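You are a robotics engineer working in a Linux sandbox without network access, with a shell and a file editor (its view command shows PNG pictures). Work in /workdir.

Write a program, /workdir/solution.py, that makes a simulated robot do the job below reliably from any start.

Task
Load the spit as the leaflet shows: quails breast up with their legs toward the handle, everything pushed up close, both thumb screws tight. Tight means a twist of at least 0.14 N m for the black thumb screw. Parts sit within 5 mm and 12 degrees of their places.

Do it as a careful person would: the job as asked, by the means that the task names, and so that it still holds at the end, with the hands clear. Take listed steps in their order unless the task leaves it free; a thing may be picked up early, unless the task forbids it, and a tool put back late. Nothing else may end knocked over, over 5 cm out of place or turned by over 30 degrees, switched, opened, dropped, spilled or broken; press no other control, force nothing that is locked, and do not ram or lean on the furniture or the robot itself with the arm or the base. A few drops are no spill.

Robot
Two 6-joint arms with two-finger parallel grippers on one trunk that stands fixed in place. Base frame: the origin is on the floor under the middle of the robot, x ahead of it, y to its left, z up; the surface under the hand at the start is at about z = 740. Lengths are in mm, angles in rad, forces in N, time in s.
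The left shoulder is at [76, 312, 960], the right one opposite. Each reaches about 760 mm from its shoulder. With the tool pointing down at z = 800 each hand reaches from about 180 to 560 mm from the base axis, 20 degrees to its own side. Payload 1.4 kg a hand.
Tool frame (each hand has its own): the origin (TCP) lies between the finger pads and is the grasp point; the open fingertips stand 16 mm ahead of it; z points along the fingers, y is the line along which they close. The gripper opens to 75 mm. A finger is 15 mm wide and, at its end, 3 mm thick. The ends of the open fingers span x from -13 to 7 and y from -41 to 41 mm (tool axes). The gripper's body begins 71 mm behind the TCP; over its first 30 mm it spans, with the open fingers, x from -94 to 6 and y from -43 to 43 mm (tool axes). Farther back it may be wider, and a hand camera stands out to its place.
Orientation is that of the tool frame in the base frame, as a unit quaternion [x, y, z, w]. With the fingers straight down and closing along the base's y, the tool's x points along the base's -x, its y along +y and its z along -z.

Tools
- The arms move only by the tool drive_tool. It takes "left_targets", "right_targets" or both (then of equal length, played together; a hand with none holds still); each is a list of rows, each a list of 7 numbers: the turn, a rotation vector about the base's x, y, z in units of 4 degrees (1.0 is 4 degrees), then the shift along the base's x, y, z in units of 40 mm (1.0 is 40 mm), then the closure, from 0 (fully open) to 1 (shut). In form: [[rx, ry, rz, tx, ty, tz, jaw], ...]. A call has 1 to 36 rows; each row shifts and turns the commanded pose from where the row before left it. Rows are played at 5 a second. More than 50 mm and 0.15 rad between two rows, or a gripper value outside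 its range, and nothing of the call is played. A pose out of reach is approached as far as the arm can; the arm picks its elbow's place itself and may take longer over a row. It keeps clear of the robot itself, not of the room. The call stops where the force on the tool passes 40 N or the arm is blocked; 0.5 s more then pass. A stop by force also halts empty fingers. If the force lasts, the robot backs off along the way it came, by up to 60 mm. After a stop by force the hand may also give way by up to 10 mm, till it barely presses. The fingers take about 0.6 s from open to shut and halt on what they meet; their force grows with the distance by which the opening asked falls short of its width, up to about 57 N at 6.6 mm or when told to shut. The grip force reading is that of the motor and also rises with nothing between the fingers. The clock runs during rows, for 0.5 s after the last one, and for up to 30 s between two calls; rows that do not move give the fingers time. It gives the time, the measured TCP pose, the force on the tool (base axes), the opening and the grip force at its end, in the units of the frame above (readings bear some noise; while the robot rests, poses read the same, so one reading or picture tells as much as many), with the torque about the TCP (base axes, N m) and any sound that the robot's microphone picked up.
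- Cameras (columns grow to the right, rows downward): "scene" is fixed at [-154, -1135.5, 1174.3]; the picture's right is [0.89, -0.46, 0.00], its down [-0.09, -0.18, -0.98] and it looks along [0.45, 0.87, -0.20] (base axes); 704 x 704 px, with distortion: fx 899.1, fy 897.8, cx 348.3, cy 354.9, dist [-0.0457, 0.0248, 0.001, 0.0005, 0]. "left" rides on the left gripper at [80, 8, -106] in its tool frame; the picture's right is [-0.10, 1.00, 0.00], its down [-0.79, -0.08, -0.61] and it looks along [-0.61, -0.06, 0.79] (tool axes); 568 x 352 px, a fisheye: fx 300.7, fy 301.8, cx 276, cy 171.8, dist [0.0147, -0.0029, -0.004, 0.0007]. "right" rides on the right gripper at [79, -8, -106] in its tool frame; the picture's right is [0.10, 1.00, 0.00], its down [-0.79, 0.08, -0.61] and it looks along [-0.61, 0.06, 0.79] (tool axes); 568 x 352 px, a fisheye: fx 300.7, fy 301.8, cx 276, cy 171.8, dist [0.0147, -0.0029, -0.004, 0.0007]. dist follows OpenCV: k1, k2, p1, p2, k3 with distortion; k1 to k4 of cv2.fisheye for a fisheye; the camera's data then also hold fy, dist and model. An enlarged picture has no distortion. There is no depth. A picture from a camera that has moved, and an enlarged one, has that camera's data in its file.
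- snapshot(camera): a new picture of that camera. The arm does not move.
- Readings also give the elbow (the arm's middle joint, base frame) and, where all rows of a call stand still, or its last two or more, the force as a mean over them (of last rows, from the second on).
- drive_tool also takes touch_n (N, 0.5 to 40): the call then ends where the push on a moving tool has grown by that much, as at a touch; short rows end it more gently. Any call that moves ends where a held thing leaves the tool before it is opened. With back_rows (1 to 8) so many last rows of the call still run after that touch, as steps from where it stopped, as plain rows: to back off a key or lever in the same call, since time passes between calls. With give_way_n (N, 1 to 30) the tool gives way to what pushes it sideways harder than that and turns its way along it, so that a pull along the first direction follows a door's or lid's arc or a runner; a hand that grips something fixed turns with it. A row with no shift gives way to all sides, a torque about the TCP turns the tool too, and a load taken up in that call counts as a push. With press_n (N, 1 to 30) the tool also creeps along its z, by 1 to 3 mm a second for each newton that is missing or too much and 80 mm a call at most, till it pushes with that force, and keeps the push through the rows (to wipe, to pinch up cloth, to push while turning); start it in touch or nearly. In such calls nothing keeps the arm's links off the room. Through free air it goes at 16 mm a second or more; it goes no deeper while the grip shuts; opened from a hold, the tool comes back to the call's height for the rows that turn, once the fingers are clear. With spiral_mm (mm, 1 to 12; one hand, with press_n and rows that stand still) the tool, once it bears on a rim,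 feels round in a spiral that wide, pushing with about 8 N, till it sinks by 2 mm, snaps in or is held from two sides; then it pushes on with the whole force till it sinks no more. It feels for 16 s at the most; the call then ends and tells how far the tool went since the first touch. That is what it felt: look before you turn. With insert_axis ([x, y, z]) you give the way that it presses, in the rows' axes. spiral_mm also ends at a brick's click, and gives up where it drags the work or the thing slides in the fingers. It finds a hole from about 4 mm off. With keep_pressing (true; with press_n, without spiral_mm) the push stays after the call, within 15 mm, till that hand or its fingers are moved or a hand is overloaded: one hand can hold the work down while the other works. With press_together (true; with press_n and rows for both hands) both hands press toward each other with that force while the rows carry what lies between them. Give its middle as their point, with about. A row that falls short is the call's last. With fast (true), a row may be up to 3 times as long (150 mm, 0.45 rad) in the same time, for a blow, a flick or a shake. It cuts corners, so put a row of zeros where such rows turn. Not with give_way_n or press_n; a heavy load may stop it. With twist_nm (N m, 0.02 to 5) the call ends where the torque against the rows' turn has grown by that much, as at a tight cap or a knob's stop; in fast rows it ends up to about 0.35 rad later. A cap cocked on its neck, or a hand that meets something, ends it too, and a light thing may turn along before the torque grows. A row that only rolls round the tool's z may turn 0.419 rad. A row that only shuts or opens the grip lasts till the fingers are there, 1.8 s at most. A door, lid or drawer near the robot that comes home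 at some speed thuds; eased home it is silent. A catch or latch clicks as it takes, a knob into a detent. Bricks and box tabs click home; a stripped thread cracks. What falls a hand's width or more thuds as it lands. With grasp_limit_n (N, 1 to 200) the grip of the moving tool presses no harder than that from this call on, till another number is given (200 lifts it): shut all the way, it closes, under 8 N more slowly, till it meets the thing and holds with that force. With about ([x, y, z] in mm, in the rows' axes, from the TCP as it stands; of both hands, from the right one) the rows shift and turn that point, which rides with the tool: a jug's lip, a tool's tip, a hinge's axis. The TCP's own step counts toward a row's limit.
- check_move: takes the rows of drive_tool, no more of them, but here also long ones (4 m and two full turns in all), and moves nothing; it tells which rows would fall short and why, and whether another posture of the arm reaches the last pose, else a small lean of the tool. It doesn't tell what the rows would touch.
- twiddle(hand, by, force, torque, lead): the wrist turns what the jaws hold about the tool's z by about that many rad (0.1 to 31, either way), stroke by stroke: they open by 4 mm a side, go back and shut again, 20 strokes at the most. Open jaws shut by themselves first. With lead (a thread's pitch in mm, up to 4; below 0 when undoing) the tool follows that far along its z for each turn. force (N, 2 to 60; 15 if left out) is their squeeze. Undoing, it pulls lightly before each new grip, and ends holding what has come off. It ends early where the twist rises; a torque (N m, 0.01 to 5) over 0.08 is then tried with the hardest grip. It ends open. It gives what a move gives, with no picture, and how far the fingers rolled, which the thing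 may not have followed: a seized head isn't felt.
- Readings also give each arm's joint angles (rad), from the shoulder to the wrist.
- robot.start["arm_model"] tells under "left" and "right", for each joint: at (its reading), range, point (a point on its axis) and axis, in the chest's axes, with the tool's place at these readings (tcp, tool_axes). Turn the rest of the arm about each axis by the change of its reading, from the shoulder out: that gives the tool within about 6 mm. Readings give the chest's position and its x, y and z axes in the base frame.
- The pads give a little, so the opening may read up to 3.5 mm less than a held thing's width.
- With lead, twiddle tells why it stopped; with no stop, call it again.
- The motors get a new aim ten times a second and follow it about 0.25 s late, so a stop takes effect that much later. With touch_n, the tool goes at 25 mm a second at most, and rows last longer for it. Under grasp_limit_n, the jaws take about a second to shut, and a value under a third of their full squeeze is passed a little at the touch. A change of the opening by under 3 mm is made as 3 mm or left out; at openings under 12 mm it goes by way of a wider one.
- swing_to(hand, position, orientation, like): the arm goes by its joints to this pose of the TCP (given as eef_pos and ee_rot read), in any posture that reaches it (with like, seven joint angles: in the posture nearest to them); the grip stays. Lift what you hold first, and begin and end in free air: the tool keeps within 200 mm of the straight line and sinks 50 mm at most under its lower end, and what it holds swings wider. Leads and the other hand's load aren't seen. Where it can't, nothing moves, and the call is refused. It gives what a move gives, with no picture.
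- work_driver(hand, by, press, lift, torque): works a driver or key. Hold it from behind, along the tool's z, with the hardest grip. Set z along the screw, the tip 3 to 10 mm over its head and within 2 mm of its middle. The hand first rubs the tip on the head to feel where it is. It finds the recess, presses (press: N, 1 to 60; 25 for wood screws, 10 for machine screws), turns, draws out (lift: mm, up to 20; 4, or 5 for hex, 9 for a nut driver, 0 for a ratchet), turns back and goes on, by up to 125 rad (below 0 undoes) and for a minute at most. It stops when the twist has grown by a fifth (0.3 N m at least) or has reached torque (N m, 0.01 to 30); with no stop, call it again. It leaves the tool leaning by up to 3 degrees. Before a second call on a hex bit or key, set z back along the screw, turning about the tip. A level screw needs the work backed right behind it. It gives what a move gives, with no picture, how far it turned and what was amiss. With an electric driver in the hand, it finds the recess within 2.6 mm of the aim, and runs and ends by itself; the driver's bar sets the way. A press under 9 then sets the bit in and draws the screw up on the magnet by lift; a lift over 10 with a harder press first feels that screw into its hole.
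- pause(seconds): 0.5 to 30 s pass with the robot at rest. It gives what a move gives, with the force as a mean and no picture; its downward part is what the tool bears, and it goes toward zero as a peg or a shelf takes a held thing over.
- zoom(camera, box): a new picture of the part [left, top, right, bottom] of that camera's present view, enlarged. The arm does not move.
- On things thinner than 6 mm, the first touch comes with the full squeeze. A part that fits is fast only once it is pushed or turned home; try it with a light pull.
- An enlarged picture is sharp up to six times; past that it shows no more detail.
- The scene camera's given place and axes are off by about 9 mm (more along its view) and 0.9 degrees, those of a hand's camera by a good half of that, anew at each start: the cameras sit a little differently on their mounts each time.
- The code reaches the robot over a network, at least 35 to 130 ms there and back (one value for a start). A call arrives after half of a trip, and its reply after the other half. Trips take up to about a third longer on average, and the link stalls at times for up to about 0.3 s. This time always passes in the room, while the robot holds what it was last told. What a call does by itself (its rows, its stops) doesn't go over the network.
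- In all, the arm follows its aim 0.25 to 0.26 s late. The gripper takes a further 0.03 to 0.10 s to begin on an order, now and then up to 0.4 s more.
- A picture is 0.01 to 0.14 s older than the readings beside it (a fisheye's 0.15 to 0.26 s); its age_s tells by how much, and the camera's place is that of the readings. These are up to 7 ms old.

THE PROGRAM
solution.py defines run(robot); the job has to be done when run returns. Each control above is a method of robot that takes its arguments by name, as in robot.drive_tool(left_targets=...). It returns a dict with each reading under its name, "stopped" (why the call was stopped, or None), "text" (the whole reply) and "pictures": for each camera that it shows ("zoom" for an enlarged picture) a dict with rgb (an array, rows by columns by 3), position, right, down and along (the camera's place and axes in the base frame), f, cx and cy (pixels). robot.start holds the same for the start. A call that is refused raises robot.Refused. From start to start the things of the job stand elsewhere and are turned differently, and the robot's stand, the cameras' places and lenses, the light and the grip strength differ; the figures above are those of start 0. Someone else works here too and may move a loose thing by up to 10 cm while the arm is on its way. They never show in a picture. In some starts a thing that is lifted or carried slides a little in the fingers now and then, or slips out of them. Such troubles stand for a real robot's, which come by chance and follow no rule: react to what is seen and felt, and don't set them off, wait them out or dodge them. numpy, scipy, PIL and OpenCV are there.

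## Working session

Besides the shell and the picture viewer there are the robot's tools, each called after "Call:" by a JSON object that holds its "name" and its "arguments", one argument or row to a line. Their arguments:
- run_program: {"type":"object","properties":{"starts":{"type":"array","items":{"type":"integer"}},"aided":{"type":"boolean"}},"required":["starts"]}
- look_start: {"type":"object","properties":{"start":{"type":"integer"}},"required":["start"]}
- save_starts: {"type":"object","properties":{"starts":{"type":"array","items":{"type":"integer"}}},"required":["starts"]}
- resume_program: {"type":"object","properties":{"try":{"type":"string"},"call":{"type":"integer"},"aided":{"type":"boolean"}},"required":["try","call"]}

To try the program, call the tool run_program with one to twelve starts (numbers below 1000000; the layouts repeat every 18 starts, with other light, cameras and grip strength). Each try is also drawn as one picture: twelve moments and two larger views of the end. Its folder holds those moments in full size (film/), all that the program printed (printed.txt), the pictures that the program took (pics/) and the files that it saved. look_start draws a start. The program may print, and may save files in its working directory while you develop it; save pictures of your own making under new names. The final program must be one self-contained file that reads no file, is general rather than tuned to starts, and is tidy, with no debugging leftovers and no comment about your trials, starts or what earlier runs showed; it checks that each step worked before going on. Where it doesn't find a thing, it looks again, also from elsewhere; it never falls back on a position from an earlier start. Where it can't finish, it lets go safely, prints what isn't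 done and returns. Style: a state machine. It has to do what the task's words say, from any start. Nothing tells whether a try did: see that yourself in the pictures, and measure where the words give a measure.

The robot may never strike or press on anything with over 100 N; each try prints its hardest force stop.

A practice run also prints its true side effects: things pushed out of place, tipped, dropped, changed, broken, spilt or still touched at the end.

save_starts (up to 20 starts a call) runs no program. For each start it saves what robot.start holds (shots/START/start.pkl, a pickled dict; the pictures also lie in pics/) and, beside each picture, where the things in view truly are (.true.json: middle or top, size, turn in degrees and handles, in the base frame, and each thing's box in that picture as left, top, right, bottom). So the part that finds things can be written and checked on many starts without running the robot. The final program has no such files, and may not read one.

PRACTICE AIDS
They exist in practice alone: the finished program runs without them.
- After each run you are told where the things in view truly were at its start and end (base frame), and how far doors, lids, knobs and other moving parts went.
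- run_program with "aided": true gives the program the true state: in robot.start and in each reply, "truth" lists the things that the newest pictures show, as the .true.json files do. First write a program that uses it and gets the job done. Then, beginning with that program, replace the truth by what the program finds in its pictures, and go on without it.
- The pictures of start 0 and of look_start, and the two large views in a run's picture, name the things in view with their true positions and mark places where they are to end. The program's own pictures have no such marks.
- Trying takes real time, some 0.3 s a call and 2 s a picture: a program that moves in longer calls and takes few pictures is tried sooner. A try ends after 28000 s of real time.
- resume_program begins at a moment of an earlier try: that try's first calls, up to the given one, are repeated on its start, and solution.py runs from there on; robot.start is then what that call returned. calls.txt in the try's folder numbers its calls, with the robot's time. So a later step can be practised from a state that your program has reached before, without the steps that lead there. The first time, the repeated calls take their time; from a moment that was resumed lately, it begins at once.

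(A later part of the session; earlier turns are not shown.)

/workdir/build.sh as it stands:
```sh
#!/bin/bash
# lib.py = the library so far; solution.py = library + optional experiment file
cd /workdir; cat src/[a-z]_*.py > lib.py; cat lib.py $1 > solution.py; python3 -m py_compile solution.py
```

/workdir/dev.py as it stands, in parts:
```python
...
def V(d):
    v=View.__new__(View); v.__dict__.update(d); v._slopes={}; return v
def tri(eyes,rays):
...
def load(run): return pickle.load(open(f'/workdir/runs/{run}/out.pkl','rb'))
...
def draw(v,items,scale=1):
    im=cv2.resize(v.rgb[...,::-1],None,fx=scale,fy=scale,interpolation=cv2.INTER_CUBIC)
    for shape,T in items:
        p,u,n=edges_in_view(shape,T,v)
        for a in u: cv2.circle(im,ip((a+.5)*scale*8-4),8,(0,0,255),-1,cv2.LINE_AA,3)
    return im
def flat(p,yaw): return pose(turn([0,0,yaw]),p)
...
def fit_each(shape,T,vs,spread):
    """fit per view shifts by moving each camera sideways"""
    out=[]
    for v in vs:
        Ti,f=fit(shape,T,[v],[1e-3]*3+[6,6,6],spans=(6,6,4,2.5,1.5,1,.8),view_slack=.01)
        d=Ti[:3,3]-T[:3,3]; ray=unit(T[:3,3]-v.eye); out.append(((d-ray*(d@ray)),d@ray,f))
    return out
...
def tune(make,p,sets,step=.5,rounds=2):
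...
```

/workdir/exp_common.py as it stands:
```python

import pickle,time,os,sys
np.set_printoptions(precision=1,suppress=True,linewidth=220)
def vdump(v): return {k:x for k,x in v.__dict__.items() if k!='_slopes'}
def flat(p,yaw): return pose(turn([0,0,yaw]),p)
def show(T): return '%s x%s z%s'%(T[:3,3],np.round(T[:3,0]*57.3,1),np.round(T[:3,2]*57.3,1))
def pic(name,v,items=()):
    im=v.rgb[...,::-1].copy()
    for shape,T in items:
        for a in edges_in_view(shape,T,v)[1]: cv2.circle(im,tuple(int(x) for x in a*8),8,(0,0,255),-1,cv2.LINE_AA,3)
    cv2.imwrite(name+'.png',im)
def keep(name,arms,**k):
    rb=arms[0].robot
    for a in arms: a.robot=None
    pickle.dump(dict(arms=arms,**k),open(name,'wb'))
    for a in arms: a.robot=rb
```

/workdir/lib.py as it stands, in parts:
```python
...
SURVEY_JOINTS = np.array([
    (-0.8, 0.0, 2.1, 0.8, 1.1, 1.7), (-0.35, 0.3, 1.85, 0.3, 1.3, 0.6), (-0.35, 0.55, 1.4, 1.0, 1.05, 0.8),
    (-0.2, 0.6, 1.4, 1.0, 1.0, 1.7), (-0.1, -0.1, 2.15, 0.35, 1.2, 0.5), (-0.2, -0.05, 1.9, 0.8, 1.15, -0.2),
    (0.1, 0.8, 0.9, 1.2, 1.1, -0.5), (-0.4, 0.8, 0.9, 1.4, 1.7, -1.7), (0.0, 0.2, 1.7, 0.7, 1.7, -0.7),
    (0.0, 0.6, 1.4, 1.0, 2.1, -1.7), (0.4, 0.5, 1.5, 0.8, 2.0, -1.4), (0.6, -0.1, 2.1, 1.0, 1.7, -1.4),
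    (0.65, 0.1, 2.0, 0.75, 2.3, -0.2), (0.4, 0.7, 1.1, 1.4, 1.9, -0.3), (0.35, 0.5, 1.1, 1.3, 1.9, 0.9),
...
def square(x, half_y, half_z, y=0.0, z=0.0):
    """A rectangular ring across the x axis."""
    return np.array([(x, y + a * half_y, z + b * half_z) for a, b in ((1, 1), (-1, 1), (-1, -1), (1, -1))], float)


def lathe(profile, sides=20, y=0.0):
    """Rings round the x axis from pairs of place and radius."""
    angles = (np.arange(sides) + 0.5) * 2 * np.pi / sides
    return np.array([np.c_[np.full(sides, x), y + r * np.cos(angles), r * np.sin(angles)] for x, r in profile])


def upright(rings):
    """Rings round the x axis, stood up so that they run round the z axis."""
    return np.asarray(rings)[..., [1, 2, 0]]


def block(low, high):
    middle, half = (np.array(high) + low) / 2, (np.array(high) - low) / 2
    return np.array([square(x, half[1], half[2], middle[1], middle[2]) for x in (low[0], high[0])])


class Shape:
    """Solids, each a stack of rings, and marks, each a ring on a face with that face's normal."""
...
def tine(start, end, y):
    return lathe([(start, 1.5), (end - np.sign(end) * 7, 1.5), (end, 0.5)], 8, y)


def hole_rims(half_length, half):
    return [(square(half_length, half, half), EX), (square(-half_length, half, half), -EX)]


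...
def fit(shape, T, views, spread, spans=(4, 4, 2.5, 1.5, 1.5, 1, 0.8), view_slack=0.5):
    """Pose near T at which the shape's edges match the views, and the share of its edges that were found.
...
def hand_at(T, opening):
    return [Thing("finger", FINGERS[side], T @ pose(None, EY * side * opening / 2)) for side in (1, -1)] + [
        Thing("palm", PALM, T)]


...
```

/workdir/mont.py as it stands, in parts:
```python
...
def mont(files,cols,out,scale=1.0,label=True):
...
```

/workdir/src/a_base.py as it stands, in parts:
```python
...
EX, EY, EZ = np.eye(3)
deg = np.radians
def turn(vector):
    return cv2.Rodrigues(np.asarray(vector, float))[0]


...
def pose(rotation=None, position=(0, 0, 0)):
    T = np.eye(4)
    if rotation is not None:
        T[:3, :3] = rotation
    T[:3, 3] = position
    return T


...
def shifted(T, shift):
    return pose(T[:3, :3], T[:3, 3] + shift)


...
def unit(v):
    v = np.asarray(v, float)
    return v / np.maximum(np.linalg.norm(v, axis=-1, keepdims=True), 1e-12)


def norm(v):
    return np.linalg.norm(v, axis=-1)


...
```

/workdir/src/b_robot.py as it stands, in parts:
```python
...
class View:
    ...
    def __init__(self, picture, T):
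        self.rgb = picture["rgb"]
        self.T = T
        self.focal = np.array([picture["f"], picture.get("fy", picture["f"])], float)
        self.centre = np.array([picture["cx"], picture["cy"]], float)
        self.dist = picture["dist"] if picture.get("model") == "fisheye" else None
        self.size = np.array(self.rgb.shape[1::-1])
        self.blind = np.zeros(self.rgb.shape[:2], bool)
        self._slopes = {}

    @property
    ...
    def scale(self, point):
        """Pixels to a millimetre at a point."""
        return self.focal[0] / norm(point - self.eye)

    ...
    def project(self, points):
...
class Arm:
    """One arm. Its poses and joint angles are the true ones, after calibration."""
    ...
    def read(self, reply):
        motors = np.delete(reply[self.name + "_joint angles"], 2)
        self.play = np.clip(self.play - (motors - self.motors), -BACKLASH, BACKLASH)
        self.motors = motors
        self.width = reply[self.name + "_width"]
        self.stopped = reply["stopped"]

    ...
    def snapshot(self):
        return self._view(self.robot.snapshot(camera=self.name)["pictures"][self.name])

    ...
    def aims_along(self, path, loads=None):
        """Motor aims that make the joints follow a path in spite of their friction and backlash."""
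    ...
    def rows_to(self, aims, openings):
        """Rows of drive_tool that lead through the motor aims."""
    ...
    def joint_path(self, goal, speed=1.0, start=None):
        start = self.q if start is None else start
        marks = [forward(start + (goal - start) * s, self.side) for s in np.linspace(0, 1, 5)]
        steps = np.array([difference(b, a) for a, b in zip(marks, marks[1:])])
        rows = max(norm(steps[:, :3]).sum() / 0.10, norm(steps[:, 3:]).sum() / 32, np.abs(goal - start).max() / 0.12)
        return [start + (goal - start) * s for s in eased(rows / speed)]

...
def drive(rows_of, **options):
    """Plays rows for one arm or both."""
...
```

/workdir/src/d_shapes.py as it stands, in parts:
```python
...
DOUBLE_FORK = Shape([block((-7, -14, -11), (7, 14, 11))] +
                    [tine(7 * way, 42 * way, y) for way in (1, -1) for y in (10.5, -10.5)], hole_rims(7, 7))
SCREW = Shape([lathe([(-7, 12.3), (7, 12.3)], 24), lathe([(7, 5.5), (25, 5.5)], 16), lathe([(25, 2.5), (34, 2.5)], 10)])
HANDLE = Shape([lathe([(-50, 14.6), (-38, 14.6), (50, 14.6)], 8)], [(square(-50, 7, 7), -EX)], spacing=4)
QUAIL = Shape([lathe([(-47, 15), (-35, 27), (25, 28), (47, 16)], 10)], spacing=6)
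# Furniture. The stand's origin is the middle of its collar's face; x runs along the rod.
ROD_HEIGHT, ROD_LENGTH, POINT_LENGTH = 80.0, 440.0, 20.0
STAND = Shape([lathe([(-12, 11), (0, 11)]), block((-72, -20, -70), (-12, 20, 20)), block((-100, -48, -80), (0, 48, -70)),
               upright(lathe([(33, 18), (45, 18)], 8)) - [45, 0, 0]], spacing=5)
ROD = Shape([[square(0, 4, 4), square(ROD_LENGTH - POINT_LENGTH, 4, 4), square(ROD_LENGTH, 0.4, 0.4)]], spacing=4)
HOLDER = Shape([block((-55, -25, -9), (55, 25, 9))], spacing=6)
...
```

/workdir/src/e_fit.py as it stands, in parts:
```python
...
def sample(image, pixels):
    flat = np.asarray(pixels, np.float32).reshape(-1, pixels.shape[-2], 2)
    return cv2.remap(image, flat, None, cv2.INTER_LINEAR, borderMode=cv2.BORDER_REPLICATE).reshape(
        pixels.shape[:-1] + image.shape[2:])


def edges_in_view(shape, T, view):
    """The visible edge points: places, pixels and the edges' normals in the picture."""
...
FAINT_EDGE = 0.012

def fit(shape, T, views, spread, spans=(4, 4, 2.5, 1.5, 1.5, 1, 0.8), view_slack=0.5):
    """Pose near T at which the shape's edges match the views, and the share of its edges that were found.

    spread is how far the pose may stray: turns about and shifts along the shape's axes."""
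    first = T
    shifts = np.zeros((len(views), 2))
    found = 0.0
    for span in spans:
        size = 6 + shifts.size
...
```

Call:
{"name": "run_program", "arguments": {
  "starts": [8,6],
  "aided": true
}}

```text
start 8: the program ran to its end; ended at 193 s after 113 calls; force stops 0; side effects: none; picture: runs/011_start8/film.png
truly, at the start (base frame, mm): brass spit bearing middle [452.0, 221.0, 755.0], turned -68.0 degrees; end fork middle [330.0, 175.0, 756.0], turned -19.0 degrees; raw quail middle [350.0, -38.0, 771.0], turned -81.0 degrees; double fork middle [463.0, 439.0, 751.0], turned -178.0 degrees; raw quail middle [359.0, -164.0, 771.0], turned -90.0 degrees; double fork middle [534.0, 233.0, 751.0], turned -103.0 degrees; raw quail middle [369.0, -289.0, 771.0], turned -82.0 degrees; end fork middle [464.0, 106.0, 756.0], turned -149.0 degrees; wooden spit handle middle [518.0, -45.0, 753.0], turned 45.0 degrees; black thumb screw middle [392.0, 358.0, 753.0], turned -89.0 degrees; black thumb screw middle [425.0, 310.0, 753.0], turned 173.0 degrees; steel quail tray middle [359.0, -163.0, 747.0], turned -85.0 degrees; thumb screw holder middle [340.0, 415.0, 749.0], turned -90.0 degrees
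truly, at the end (base frame, mm): brass spit bearing middle [452.0, 221.0, 755.0], turned -68.0 degrees; end fork middle [330.0, 175.0, 756.0], turned -19.0 degrees; raw quail middle [350.0, -38.0, 771.0], turned -81.0 degrees; double fork middle [463.0, 439.0, 751.0], turned -178.0 degrees; raw quail middle [359.0, -164.0, 771.0], turned -90.0 degrees; double fork middle [534.0, 233.0, 751.0], turned -103.0 degrees; raw quail middle [369.0, -289.0, 771.0], turned -82.0 degrees; end fork middle [464.0, 106.0, 756.0], turned -149.0 degrees; wooden spit handle middle [518.0, -45.0, 753.0], turned 45.0 degrees; black thumb screw middle [392.0, 358.0, 753.0], turned -89.0 degrees; black thumb screw middle [425.0, 310.0, 753.0], turned 173.0 degrees; thumb screw holder middle [340.0, 415.0, 749.0], turned -90.0 degrees; leaflet middle [730.0, 11.0, 873.0], turned -78.0 degrees
offset [-14.2   0.6  -2.5] 0.25981341918411904
['robot', 'bearing', 'end', 'end', 'double', 'double', 'quail', 'quail', 'quail', 'handle', 'screw', 'screw', 'tray', 'holder', 'leaflet', 'stand', 'rod']

start 6: the program ran to its end; ended at 207 s after 113 calls; force stops 0; side effects: none; picture: runs/011_start6/film.png
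truly, at the start (base frame, mm): brass spit bearing middle [408.0, 223.0, 755.0], turned 90.0 degrees; end fork middle [564.0, 405.0, 756.0], turned 86.0 degrees; raw quail middle [299.0, -89.0, 771.0], turned -83.0 degrees; double fork middle [468.0, -19.0, 751.0], turned -84.0 degrees; raw quail middle [305.0, -215.0, 771.0], turned -92.0 degrees; double fork middle [321.0, 102.0, 751.0], turned 150.0 degrees; raw quail middle [313.0, -340.0, 771.0], turned -84.0 degrees; end fork middle [330.0, 250.0, 756.0], turned 172.0 degrees; wooden spit handle middle [430.0, -166.0, 753.0], turned 81.0 degrees; black thumb screw middle [466.0, 73.0, 749.0], turned -4.0 degrees; black thumb screw middle [391.0, 414.0, 753.0], turned -47.0 degrees; steel quail tray middle [306.0, -214.0, 747.0], turned -87.0 degrees; thumb screw holder middle [290.0, 365.0, 749.0], turned -90.0 degrees; leaflet middle [663.0, -35.0, 873.0], turned -102.0 degrees
truly, at the end (base frame, mm): brass spit bearing middle [408.0, 223.0, 755.0], turned 90.0 degrees; end fork middle [564.0, 405.0, 756.0], turned 86.0 degrees; raw quail middle [299.0, -89.0, 771.0], turned -83.0 degrees; double fork middle [468.0, -19.0, 751.0], turned -84.0 degrees; raw quail middle [305.0, -215.0, 771.0], turned -92.0 degrees; double fork middle [321.0, 102.0, 751.0], turned 150.0 degrees; raw quail middle [313.0, -340.0, 771.0], turned -84.0 degrees; end fork middle [330.0, 250.0, 756.0], turned 172.0 degrees; wooden spit handle middle [430.0, -166.0, 753.0], turned 81.0 degrees; black thumb screw middle [466.0, 73.0, 749.0], turned -4.0 degrees; black thumb screw middle [391.0, 414.0, 753.0], turned -47.0 degrees; thumb screw holder middle [290.0, 365.0, 749.0], turned -90.0 degrees; leaflet middle [663.0,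 -35.0, 873.0], turned -102.0 degrees; steel quail tray middle [306.0, -214.0, 747.0], turned -87.0 degrees
offset [ 7.9  1.5 -7.2] 0.5015393836302009
['robot', 'bearing', 'end', 'end', 'double', 'double', 'quail', 'quail', 'quail', 'handle', 'screw', 'screw', 'tray', 'holder', 'leaflet', 'stand', 'rod']
```

```bash
cd /workdir && cat > t15.py <<'E'
from dev import *
for run,out in (('011_start8','a'),('011_start6','b')):
    D=load(run); ims=[]
    for k,c in enumerate(D['close']):
        im=V(c[2]).rgb[...,::-1].copy(); cv2.putText(im,f'{k}',(5,25),0,.9,(0,255,255),2); ims.append(im)
    mont.mont(ims,7,f'v/{out}.png',.5)
E
python3 t15.py
```

```text
(no output)
```

View /workdir/v/a.png

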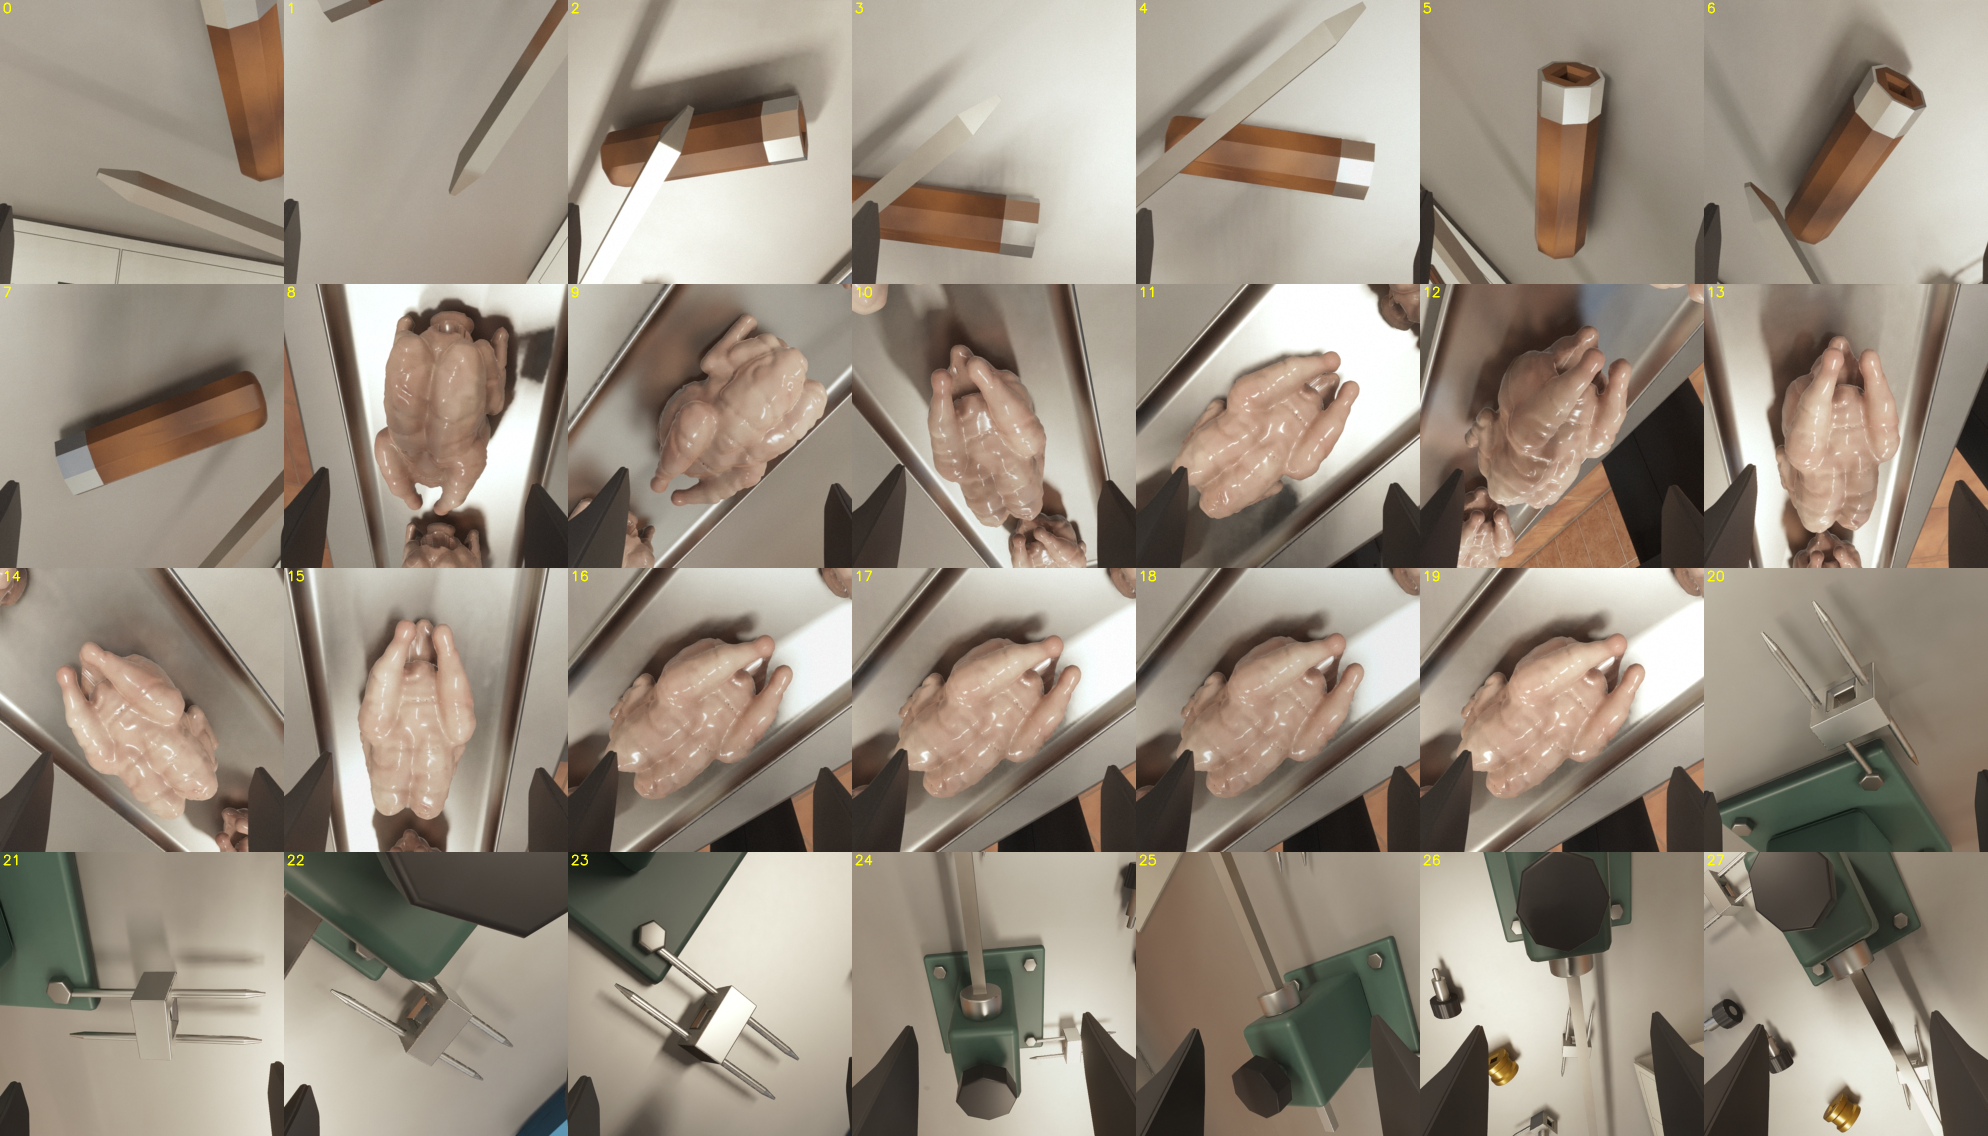

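```bash
cd /workdir && cat > t13.py <<'E'
from dev import *
ims=[]
def go(make,p,run,key,inits,spread,sel=slice(None),step=.5,n=2):
    D=load(run); vs=[V(c[2]) for c in D['close'] if key in c[0]][sel]
    T,f=max([fit(make(**p),T,vs,spread,spans=(8,8,6,4,2.5,1.5,1,.8),view_slack=1.) for T in inits],key=lambda r:r[1])
    p=tune(make,p,[(T,vs)],step,2)
    T,f=fit(make(**p),T,vs,spread,view_slack=1.); print(key,f,T[:3,3],T[:3,0]*100,T[:3,1]*100)
    ims.extend(draw(v,[(make(**p),T)]) for v in vs[:n])
    return p,T
D=load('011_start8'); th=lambda n:[T for k,T in D['things'] if k==n]
def tip(w,pl,e): return Shape([[square(-50,w,w),square(-pl,w,w),square(0,e,e)]],spacing=1.5)
S=th('stand')[0]
_,Tt=go(tip,dict(w=4,pl=14,e=1),'011_start8','tip',[S@pose(None,[x,y,z]) for x in (435,445,455) for y in (0,8) for z in (0,)],[.02,.02,.02,10,10,10])
def handle(f,r,c,cr,h): return Shape([lathe([(-50,r),(-f,r),(50-c,r),(50,cr)],8)],[(square(-50,h,h),-EX),(lathe([(-f,r+.05)],8)[0],-EX)][:1],spacing=3)
go(handle,dict(f=33,r=14.6,c=4,cr=11,h=7),'011_start8','handle',[th('handle')[0]],[.05,.03,.2,6,6,6])
def double(L,ty): return Shape([block((-L,-14,-11),(L,14,11))]+[tine(L*w,42*w,y) for w in (1,-1) for y in (ty,-ty)],hole_rims(L,7))
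go(double,dict(L=7,ty=10.5),'011_start8','double',[th('double')[0]],[.03,.03,.2,6,6,6])
def stand(cl,cr,w,d,top,kz,kh,kr,px,py,pz,bot): 
    return Shape([lathe([(-cl,cr),(0,cr)],24),[square(0,4,4),square(60,4,4)],block((-cl-d,-w,-pz),(-cl,w,top)),block((-cl-d/2-px,-py,-bot),(-cl-d/2+px,py,-pz)),upright(lathe([(kz,kr),(kz+kh,kr)],8))-[cl+d/2,0,0]],spacing=4)
_,Ts=go(stand,dict(cl=12,cr=11,w=20,d=60,top=20,kz=33,kh=12,kr=18,px=48,py=48,pz=70,bot=80),'011_start8','stand',[flat([524.5,347.4,815],deg(-90))],[.02,.02,.02,3,3,3],step=2)
print('rod',Tt[:3,3]-Ts[:3,3])
D=load('007_start8')
def screw(k,kr,s,sr,tr): return Shape([lathe([(-k,kr),(k,kr)],24),lathe([(k,sr),(s,sr)],16),lathe([(s,tr),(41-k,tr)],10)])
go(screw,dict(k=7,kr=12.25,s=25,sr=5.5,tr=2.5),'007_start8','screw',[flat([388,361,750],deg(180))],[.01,.2,.3,10,10,10])
mont.mont(ims,4,'v/a.png',.8)
E
python3 t13.py
```

```text
0.365 {'w': 4, 'pl': 14.5, 'e': 1.5}
0.453 {'w': 4.25, 'pl': 14.5, 'e': 1.0}
tip 0.44500001219865104 [529.9 -94.7 811.3] [   1.5 -100.     0. ] [100.    1.5  -0.8]
0.434 {'f': 33.5, 'r': 14.1, 'c': 4, 'cr': 11, 'h': 6.5}
0.449 {'f': 34.0, 'r': 14.1, 'c': 4, 'cr': 11, 'h': 6.5}
handle 0.5900161999661889 [505.9 -39.3 754.6] [69.4 72.   0.1] [-72.   69.4   0.6]
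0.429 {'L': 6.5, 'ty': 10.5}
0.446 {'L': 6.5, 'ty': 10.25}
double 0.7298053143027944 [442.8 443.6 746.2] [-99.9  -4.6  -1.3] [  4.6 -99.9   0.6]
0.343 {'cl': 12, 'cr': 13, 'w': 20, 'd': 60, 'top': 20, 'kz': 33, 'kh': 12, 'kr': 18, 'px': 48, 'py': 48, 'pz': 70, 'bot': 80}
0.381 {'cl': 12, 'cr': 12.0, 'w': 21.0, 'd': 60, 'top': 20, 'kz': 33, 'kh': 12, 'kr': 18, 'px': 48, 'py': 49.0, 'pz': 71.0, 'bot': 79.0}
stand 0.47523242318955194 [524.2 349.8 816.4] [  1.7 -99.9  -4. ] [100.    1.8  -1.1]
rod [   5.7 -444.4   -5.1]
0.764 {'k': 7, 'kr': 12.25, 's': 25, 'sr': 5.5, 'tr': 2.5}
0.768 {'k': 7, 'kr': 12.0, 's': 25.25, 'sr': 5.5, 'tr': 2.5}
screw 0.8476453258903208 [388.1 361.6 748.4] [-99.9  -3.3   0.9] [  3.3 -99.9  -0. ]
```

View /workdir/v/a.png

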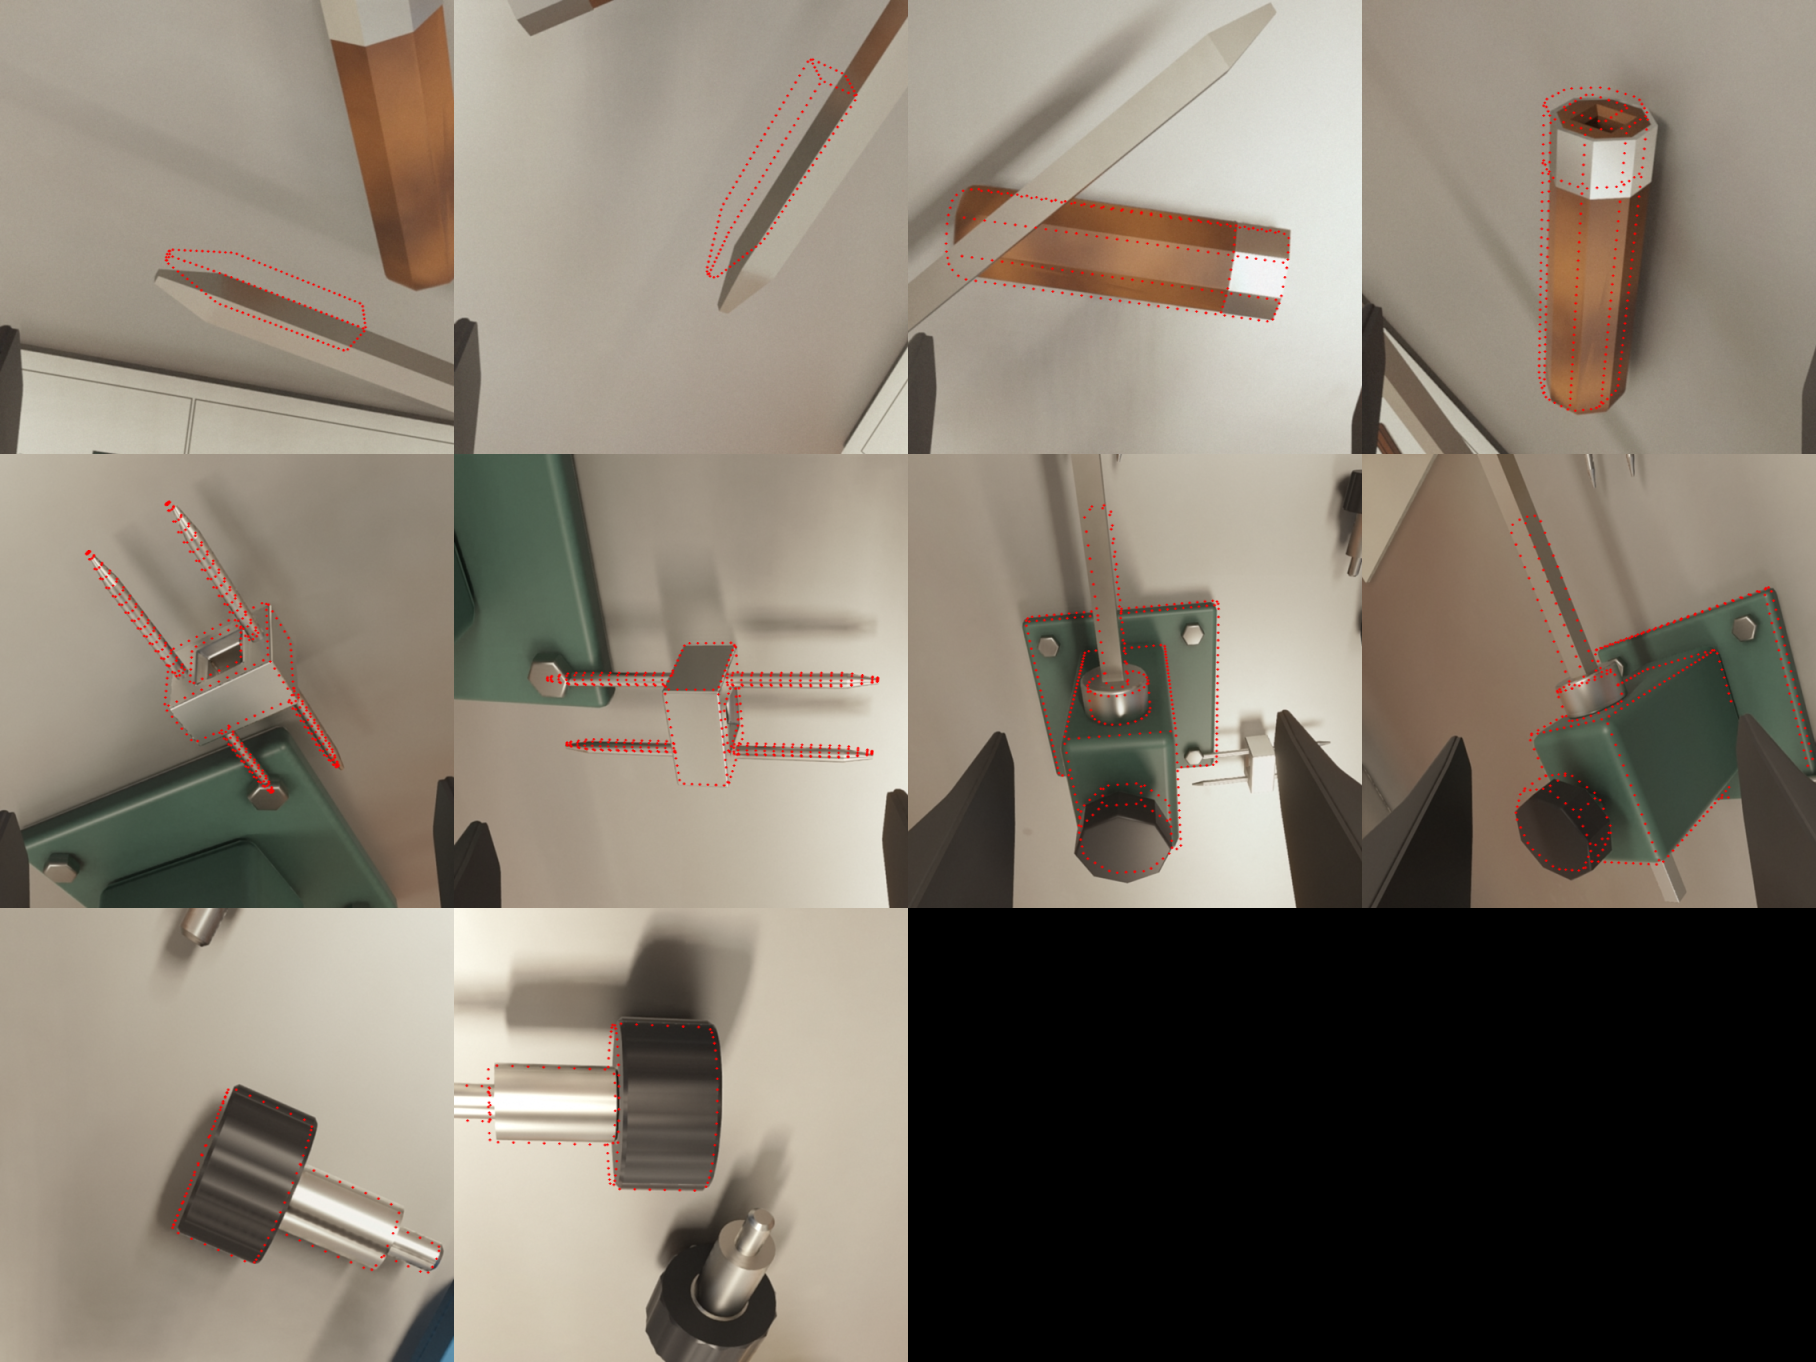

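```bash
cd /workdir && python3 - <<'E'
s=open('src/d_shapes.py').read()
s=s.replace("HANDLE = Shape([lathe([(-50, 14.6), (-38, 14.6), (50, 14.6)], 8)], [(square(-50, 7, 7), -EX)], spacing=4)",
"HANDLE = Shape([lathe([(-50, 14.4), (-34, 14.4)], 8), lathe([(-34, 14.1), (45, 14.1), (50, 11)], 8)],\n               [(square(-50, 6.5, 6.5), -EX)], spacing=4)")
s=s.replace("ROD_HEIGHT, ROD_LENGTH, POINT_LENGTH = 80.0, 440.0, 20.0","ROD_HEIGHT, ROD_LENGTH, POINT_LENGTH = 80.0, 448.0, 15.0")
s=s.replace("STAND = Shape([lathe([(-12, 11), (0, 11)]), block((-72, -20, -70), (-12, 20, 20)), block((-100, -48, -80), (0, 48, -70)),\n               upright(lathe([(33, 18), (45, 18)], 8)) - [45, 0, 0]], spacing=5)",
"STAND = Shape([lathe([(-12, 12), (0, 12)]), block((-72, -21, -71), (-12, 21, 20)), block((-91, -49, -80), (7, 49, -71)),\n               upright(lathe([(34, 19), (46, 19)], 8)) - [42, 0, 0], block((-95, -4, -4), (-72, 4, 4))], spacing=5)")
s=s.replace("square(ROD_LENGTH, 0.4, 0.4)]], spacing=4)","square(ROD_LENGTH, 1, 1)]], spacing=4)\nROD_END = Shape([[square(-60, 4, 4), square(-POINT_LENGTH, 4, 4), square(0, 1, 1)]], spacing=2)")
open('src/d_shapes.py','w').write(s)
s=open('src/e_fit.py').read()
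s+='''

def edge_maps(view, shrink):
    """For eight edge directions, how near each pixel of the shrunk picture is to such an edge, less the clutter."""
    if shrink not in view.maps:
        slopes = view.slopes(0.8 * shrink)[::shrink, ::shrink].reshape(*view.blind[::shrink, ::shrink].shape, 2, 3)
        channel = (slopes ** 2).sum(2).argmax(2)
        slope = np.take_along_axis(slopes, channel[..., None, None], 3)[..., 0]
        strength, way = norm(slope), unit(slope)
        grid = np.stack(np.meshgrid(*map(np.arange, strength.shape[::-1])), -1)
        crest = (strength >= sample(strength, grid + way)) & (strength >= sample(strength, grid - way))
        faint = max(FAINT_EDGE * 1.3, 3.5 * np.median(strength))
        clear = (crest & ~view.blind[::shrink, ::shrink]) * strength ** 2 / (strength ** 2 + faint ** 2)
        maps = []
        for angle in np.arange(8) * np.pi / 8:
            near = (clear * np.abs(way @ [np.cos(angle), np.sin(angle)]) ** 14).astype(np.float32)
            near = cv2.GaussianBlur(cv2.dilate(near, np.ones((3, 3), np.uint8)), (0, 0), 0.8)
            maps.append(np.pad(near - 0.7 * cv2.blur(near, (31, 31)), 1))
        view.maps[shrink] = np.array(maps)
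    return view.maps[shrink]


def grid(reach, step=2.0):
    """Shifts that fill a box with the given half sizes."""
    axes = [np.arange(-(r // step), r // step + 1) * step for r in reach]
    return np.stack(np.meshgrid(*axes), -1).reshape(-1, 3)


def match(shape, T, shifts, views):
    """How well the shape's edges match the views at T, for each of the shifts."""
    total, weight = np.zeros(len(shifts)), 1e-9
    for view in views:
        _, pixels, normals = edges_in_view(shape, T, view)
        if len(pixels) < 8:
            continue
        every = len(pixels) // 90 + 1
        shrink = max(1, int(view.scale(T[:3, 3]) / 1.2))
        maps = edge_maps(view, shrink)
        moves = np.rint((view.project(T[:3, 3] + shifts) - view.project(T[:3, 3])) / shrink).clip(-999, 999).astype(int)
        _, first, back = np.unique(moves @ [1, 2048], return_index=True, return_inverse=True)
        spots = np.rint(pixels[::every] / shrink).astype(int) + 1
        bins = np.rint(np.arctan2(normals[::every, 1], normals[::every, 0]) * 8 / np.pi).astype(int) % 8
        scores = maps[bins[:, None], (spots[:, 1:] + moves[first, 1]).clip(0, maps.shape[1] - 1),
                      (spots[:, :1] + moves[first, 0]).clip(0, maps.shape[2] - 1)]
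        total += scores.mean(0)[back] * len(pixels)
        weight += len(pixels)
    return total / weight


def search(shape, guesses, shifts, views, spread, best_of=3):
    """The best fit among the guesses, each tried with all the shifts."""
    tried = []
    for T in guesses:
        scores = match(shape, T, shifts, views)
        tried.append((scores.max(), shifted(T, shifts[scores.argmax()])))
    tried.sort(key=lambda entry: -entry[0])
    return max((fit(shape, T, views, spread) for _, T in tried[:best_of]), key=lambda result: result[1])
'''
s=s.replace("spans=(4, 4, 2.5, 1.5, 1.5, 1, 0.8), view_slack=0.5","spans=(3, 2.5, 1.8, 1.2, 0.8), view_slack=0.9")
open('src/e_fit.py','w').write(s)
s=open('src/b_robot.py').read()
s=s.replace("        self._slopes = {}\n","        self._slopes, self.maps = {}, {}\n")
open('src/b_robot.py','w').write(s)
E
sed -i 's/v._slopes={}; return v/v._slopes={}; v.maps={}; return v/' dev.py; sed -i "s/if k!='_slopes'/if k not in('_slopes','maps')/" exp_common.py; ./build.sh; cat > t13.py <<'E'
from dev import *
ims=[]
for run in ('011_start8','011_start6'):
    D=load(run); th=lambda n:[T for k,T in D['things'] if k==n]
    S=th('stand')[0]; R={}
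    for key,shape,G,reach,spread in (('tip',ROD_END,[S@pose(None,[445,0,0])],(16,16,12),[.02,.02,.02,5,5,5]),
            ('handle',HANDLE,[th('handle')[0]@pose(turn([0,0,a])) for a in np.arange(0,6.28,.105)],(10,10,6),[.05,.03,.2,5,5,5]),
            ('double',DOUBLE_FORK,[th('double')[0]@pose(turn([0,0,a])) for a in np.arange(0,3.14,.105)],(12,12,6),[.03,.03,.2,5,5,5]),
            ('stand',STAND,[S],(16,16,12),[.02,.02,.02,5,5,5])):
        vs=[V(c[2]) for c in D['close'] if key in c[0]]; t=time.time()
        T,f=search(shape,G,grid(reach),vs,spread); R[key]=T
        print(key,round(time.time()-t,1),round(f,2),T[:3,3],T[:3,0]*57.3,[np.round(norm(o[0]),1) for o in fit_each(shape,T,vs,0)])
        if key in('tip','handle'): ims+=[draw(v,[(shape,T)]) for v in vs]
    print('rod',R['tip'][:3,3]-R['stand'][:3,3])
mont.mont(ims,4,'v/a.png',.7)
E
python3 t13.py
```

```text
tip 0.4 0.58 [530.8 -95.  824.2] [  0.7 -57.3  -0. ] [np.float64(2.1), np.float64(0.8), np.float64(4.2), np.float64(3.8)]
handle 0.4 0.46 [509.3 -36.8 754. ] [39.8 41.2  0.1] [np.float64(4.1), np.float64(2.6), np.float64(2.8), np.float64(1.2)]
double 0.6 0.72 [442.9 443.9 746.8] [-57.2  -2.9  -0.4] [np.float64(1.0), np.float64(0.5), np.float64(1.1), np.float64(0.6)]
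stand 0.2 0.39 [525.1 352.  819. ] [  0.7 -57.3  -1. ] [np.float64(0.8), np.float64(2.0), np.float64(2.3), np.float64(0.3)]
rod [   5.7 -447.     5.2]
tip 0.2 0.82 [ 497.  -155.8  814.7] [ -0.1 -57.3  -0.4] [np.float64(0.8), np.float64(1.0), np.float64(0.9), np.float64(0.7)]
handle 0.4 0.64 [ 436.  -166.   748.1] [ 9.8 56.5  0.1] [np.float64(1.6), np.float64(1.6), np.float64(0.7), np.float64(0.8)]
double 0.6 0.71 [474.  -19.7 745.9] [  5.8 -57.    0.1] [np.float64(1.3), np.float64(2.0), np.float64(1.4), np.float64(0.3)]
stand 0.2 0.33 [497.2 296.7 811.2] [ -0.1 -57.3  -0.1] [np.float64(2.3), np.float64(3.6), np.float64(0.6), np.float64(0.8)]
rod [  -0.2 -452.6    3.5]
```

View /workdir/v/a.png

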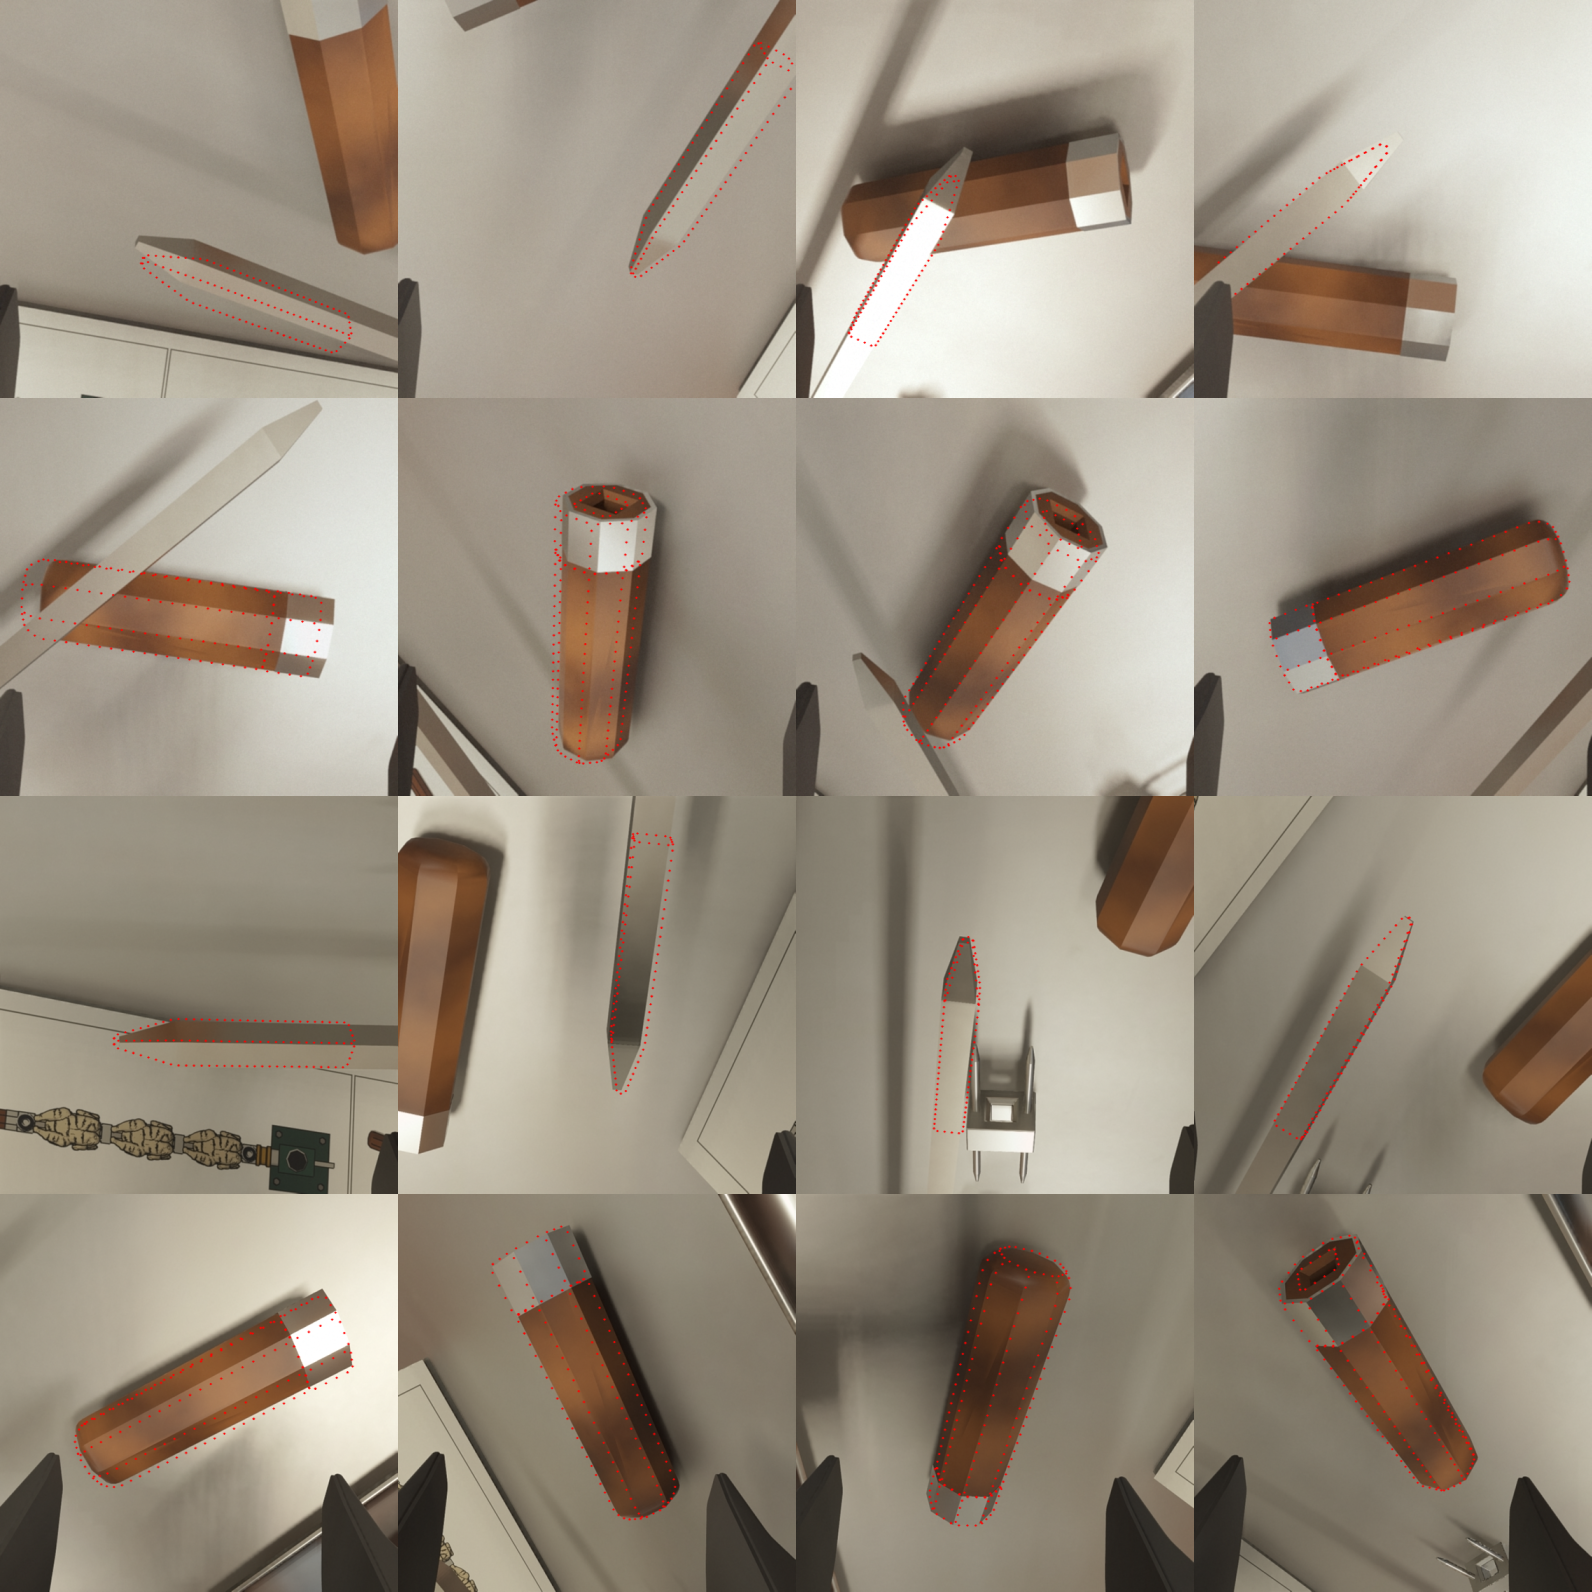

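```bash
cd /workdir && cat > exp4.py <<'E'
def run(robot):
    L,R=arms=[Arm(robot,'left',1),Arm(robot,'right',-1)]
    rng=np.random.default_rng(1); log=[]
    def sample(a):
        while True:
            p=np.array([rng.uniform(330,540),a.side*rng.uniform(150,420),rng.uniform(905,980)])
            Rm=turn([rng.uniform(-.6,.6),rng.uniform(-.7,.2),0])@turn([0,0,rng.uniform(-1.7,1.7)])@np.diag([-1,1,-1.])
            T=pose(Rm,p); q=a.reach(T,.12)
            if q is not None and (T@a.mount)[0,2]>.35 and min(t.low[2] for t in hand_at(T,75))>885 and max(t.high[0] for t in hand_at(T,75))<600 and min(t.low[0] for t in hand_at(T,75))>170 and min((t.low[1] if a.side>0 else -t.high[1]) for t in hand_at(T,75))>50: return q
    for i in range(17+26):
        paths={a:a.joint_path(SURVEY_JOINTS[i] if i<17 else sample(a),1.25) for a in arms}
        drive({a:a.rows_to(a.aims_along(p+p[-1:]),itertools.repeat(75)) for a,p in paths.items()})
        first={a.name:(a.motors,vdump(a.snapshot())) for a in arms} if i%6==3 else None
        m0={a.name:a.motors for a in arms}
        r=robot.pause(seconds=1.)
        for a in arms:
            a.read(r); log.append(dict(name=a.name,motors=a.motors,m0=m0[a.name],play=a.play,aim=a.aim,way=a.way,view=vdump(a.snapshot()),first=first and first[a.name],ok=a.in_step))
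    pickle.dump(dict(log=log,start=dict(robot.start)),open('out.pkl','wb'))
E
cat exp_common.py exp4.py > e.py; ./build.sh e.py
```

```text
(no output)
```

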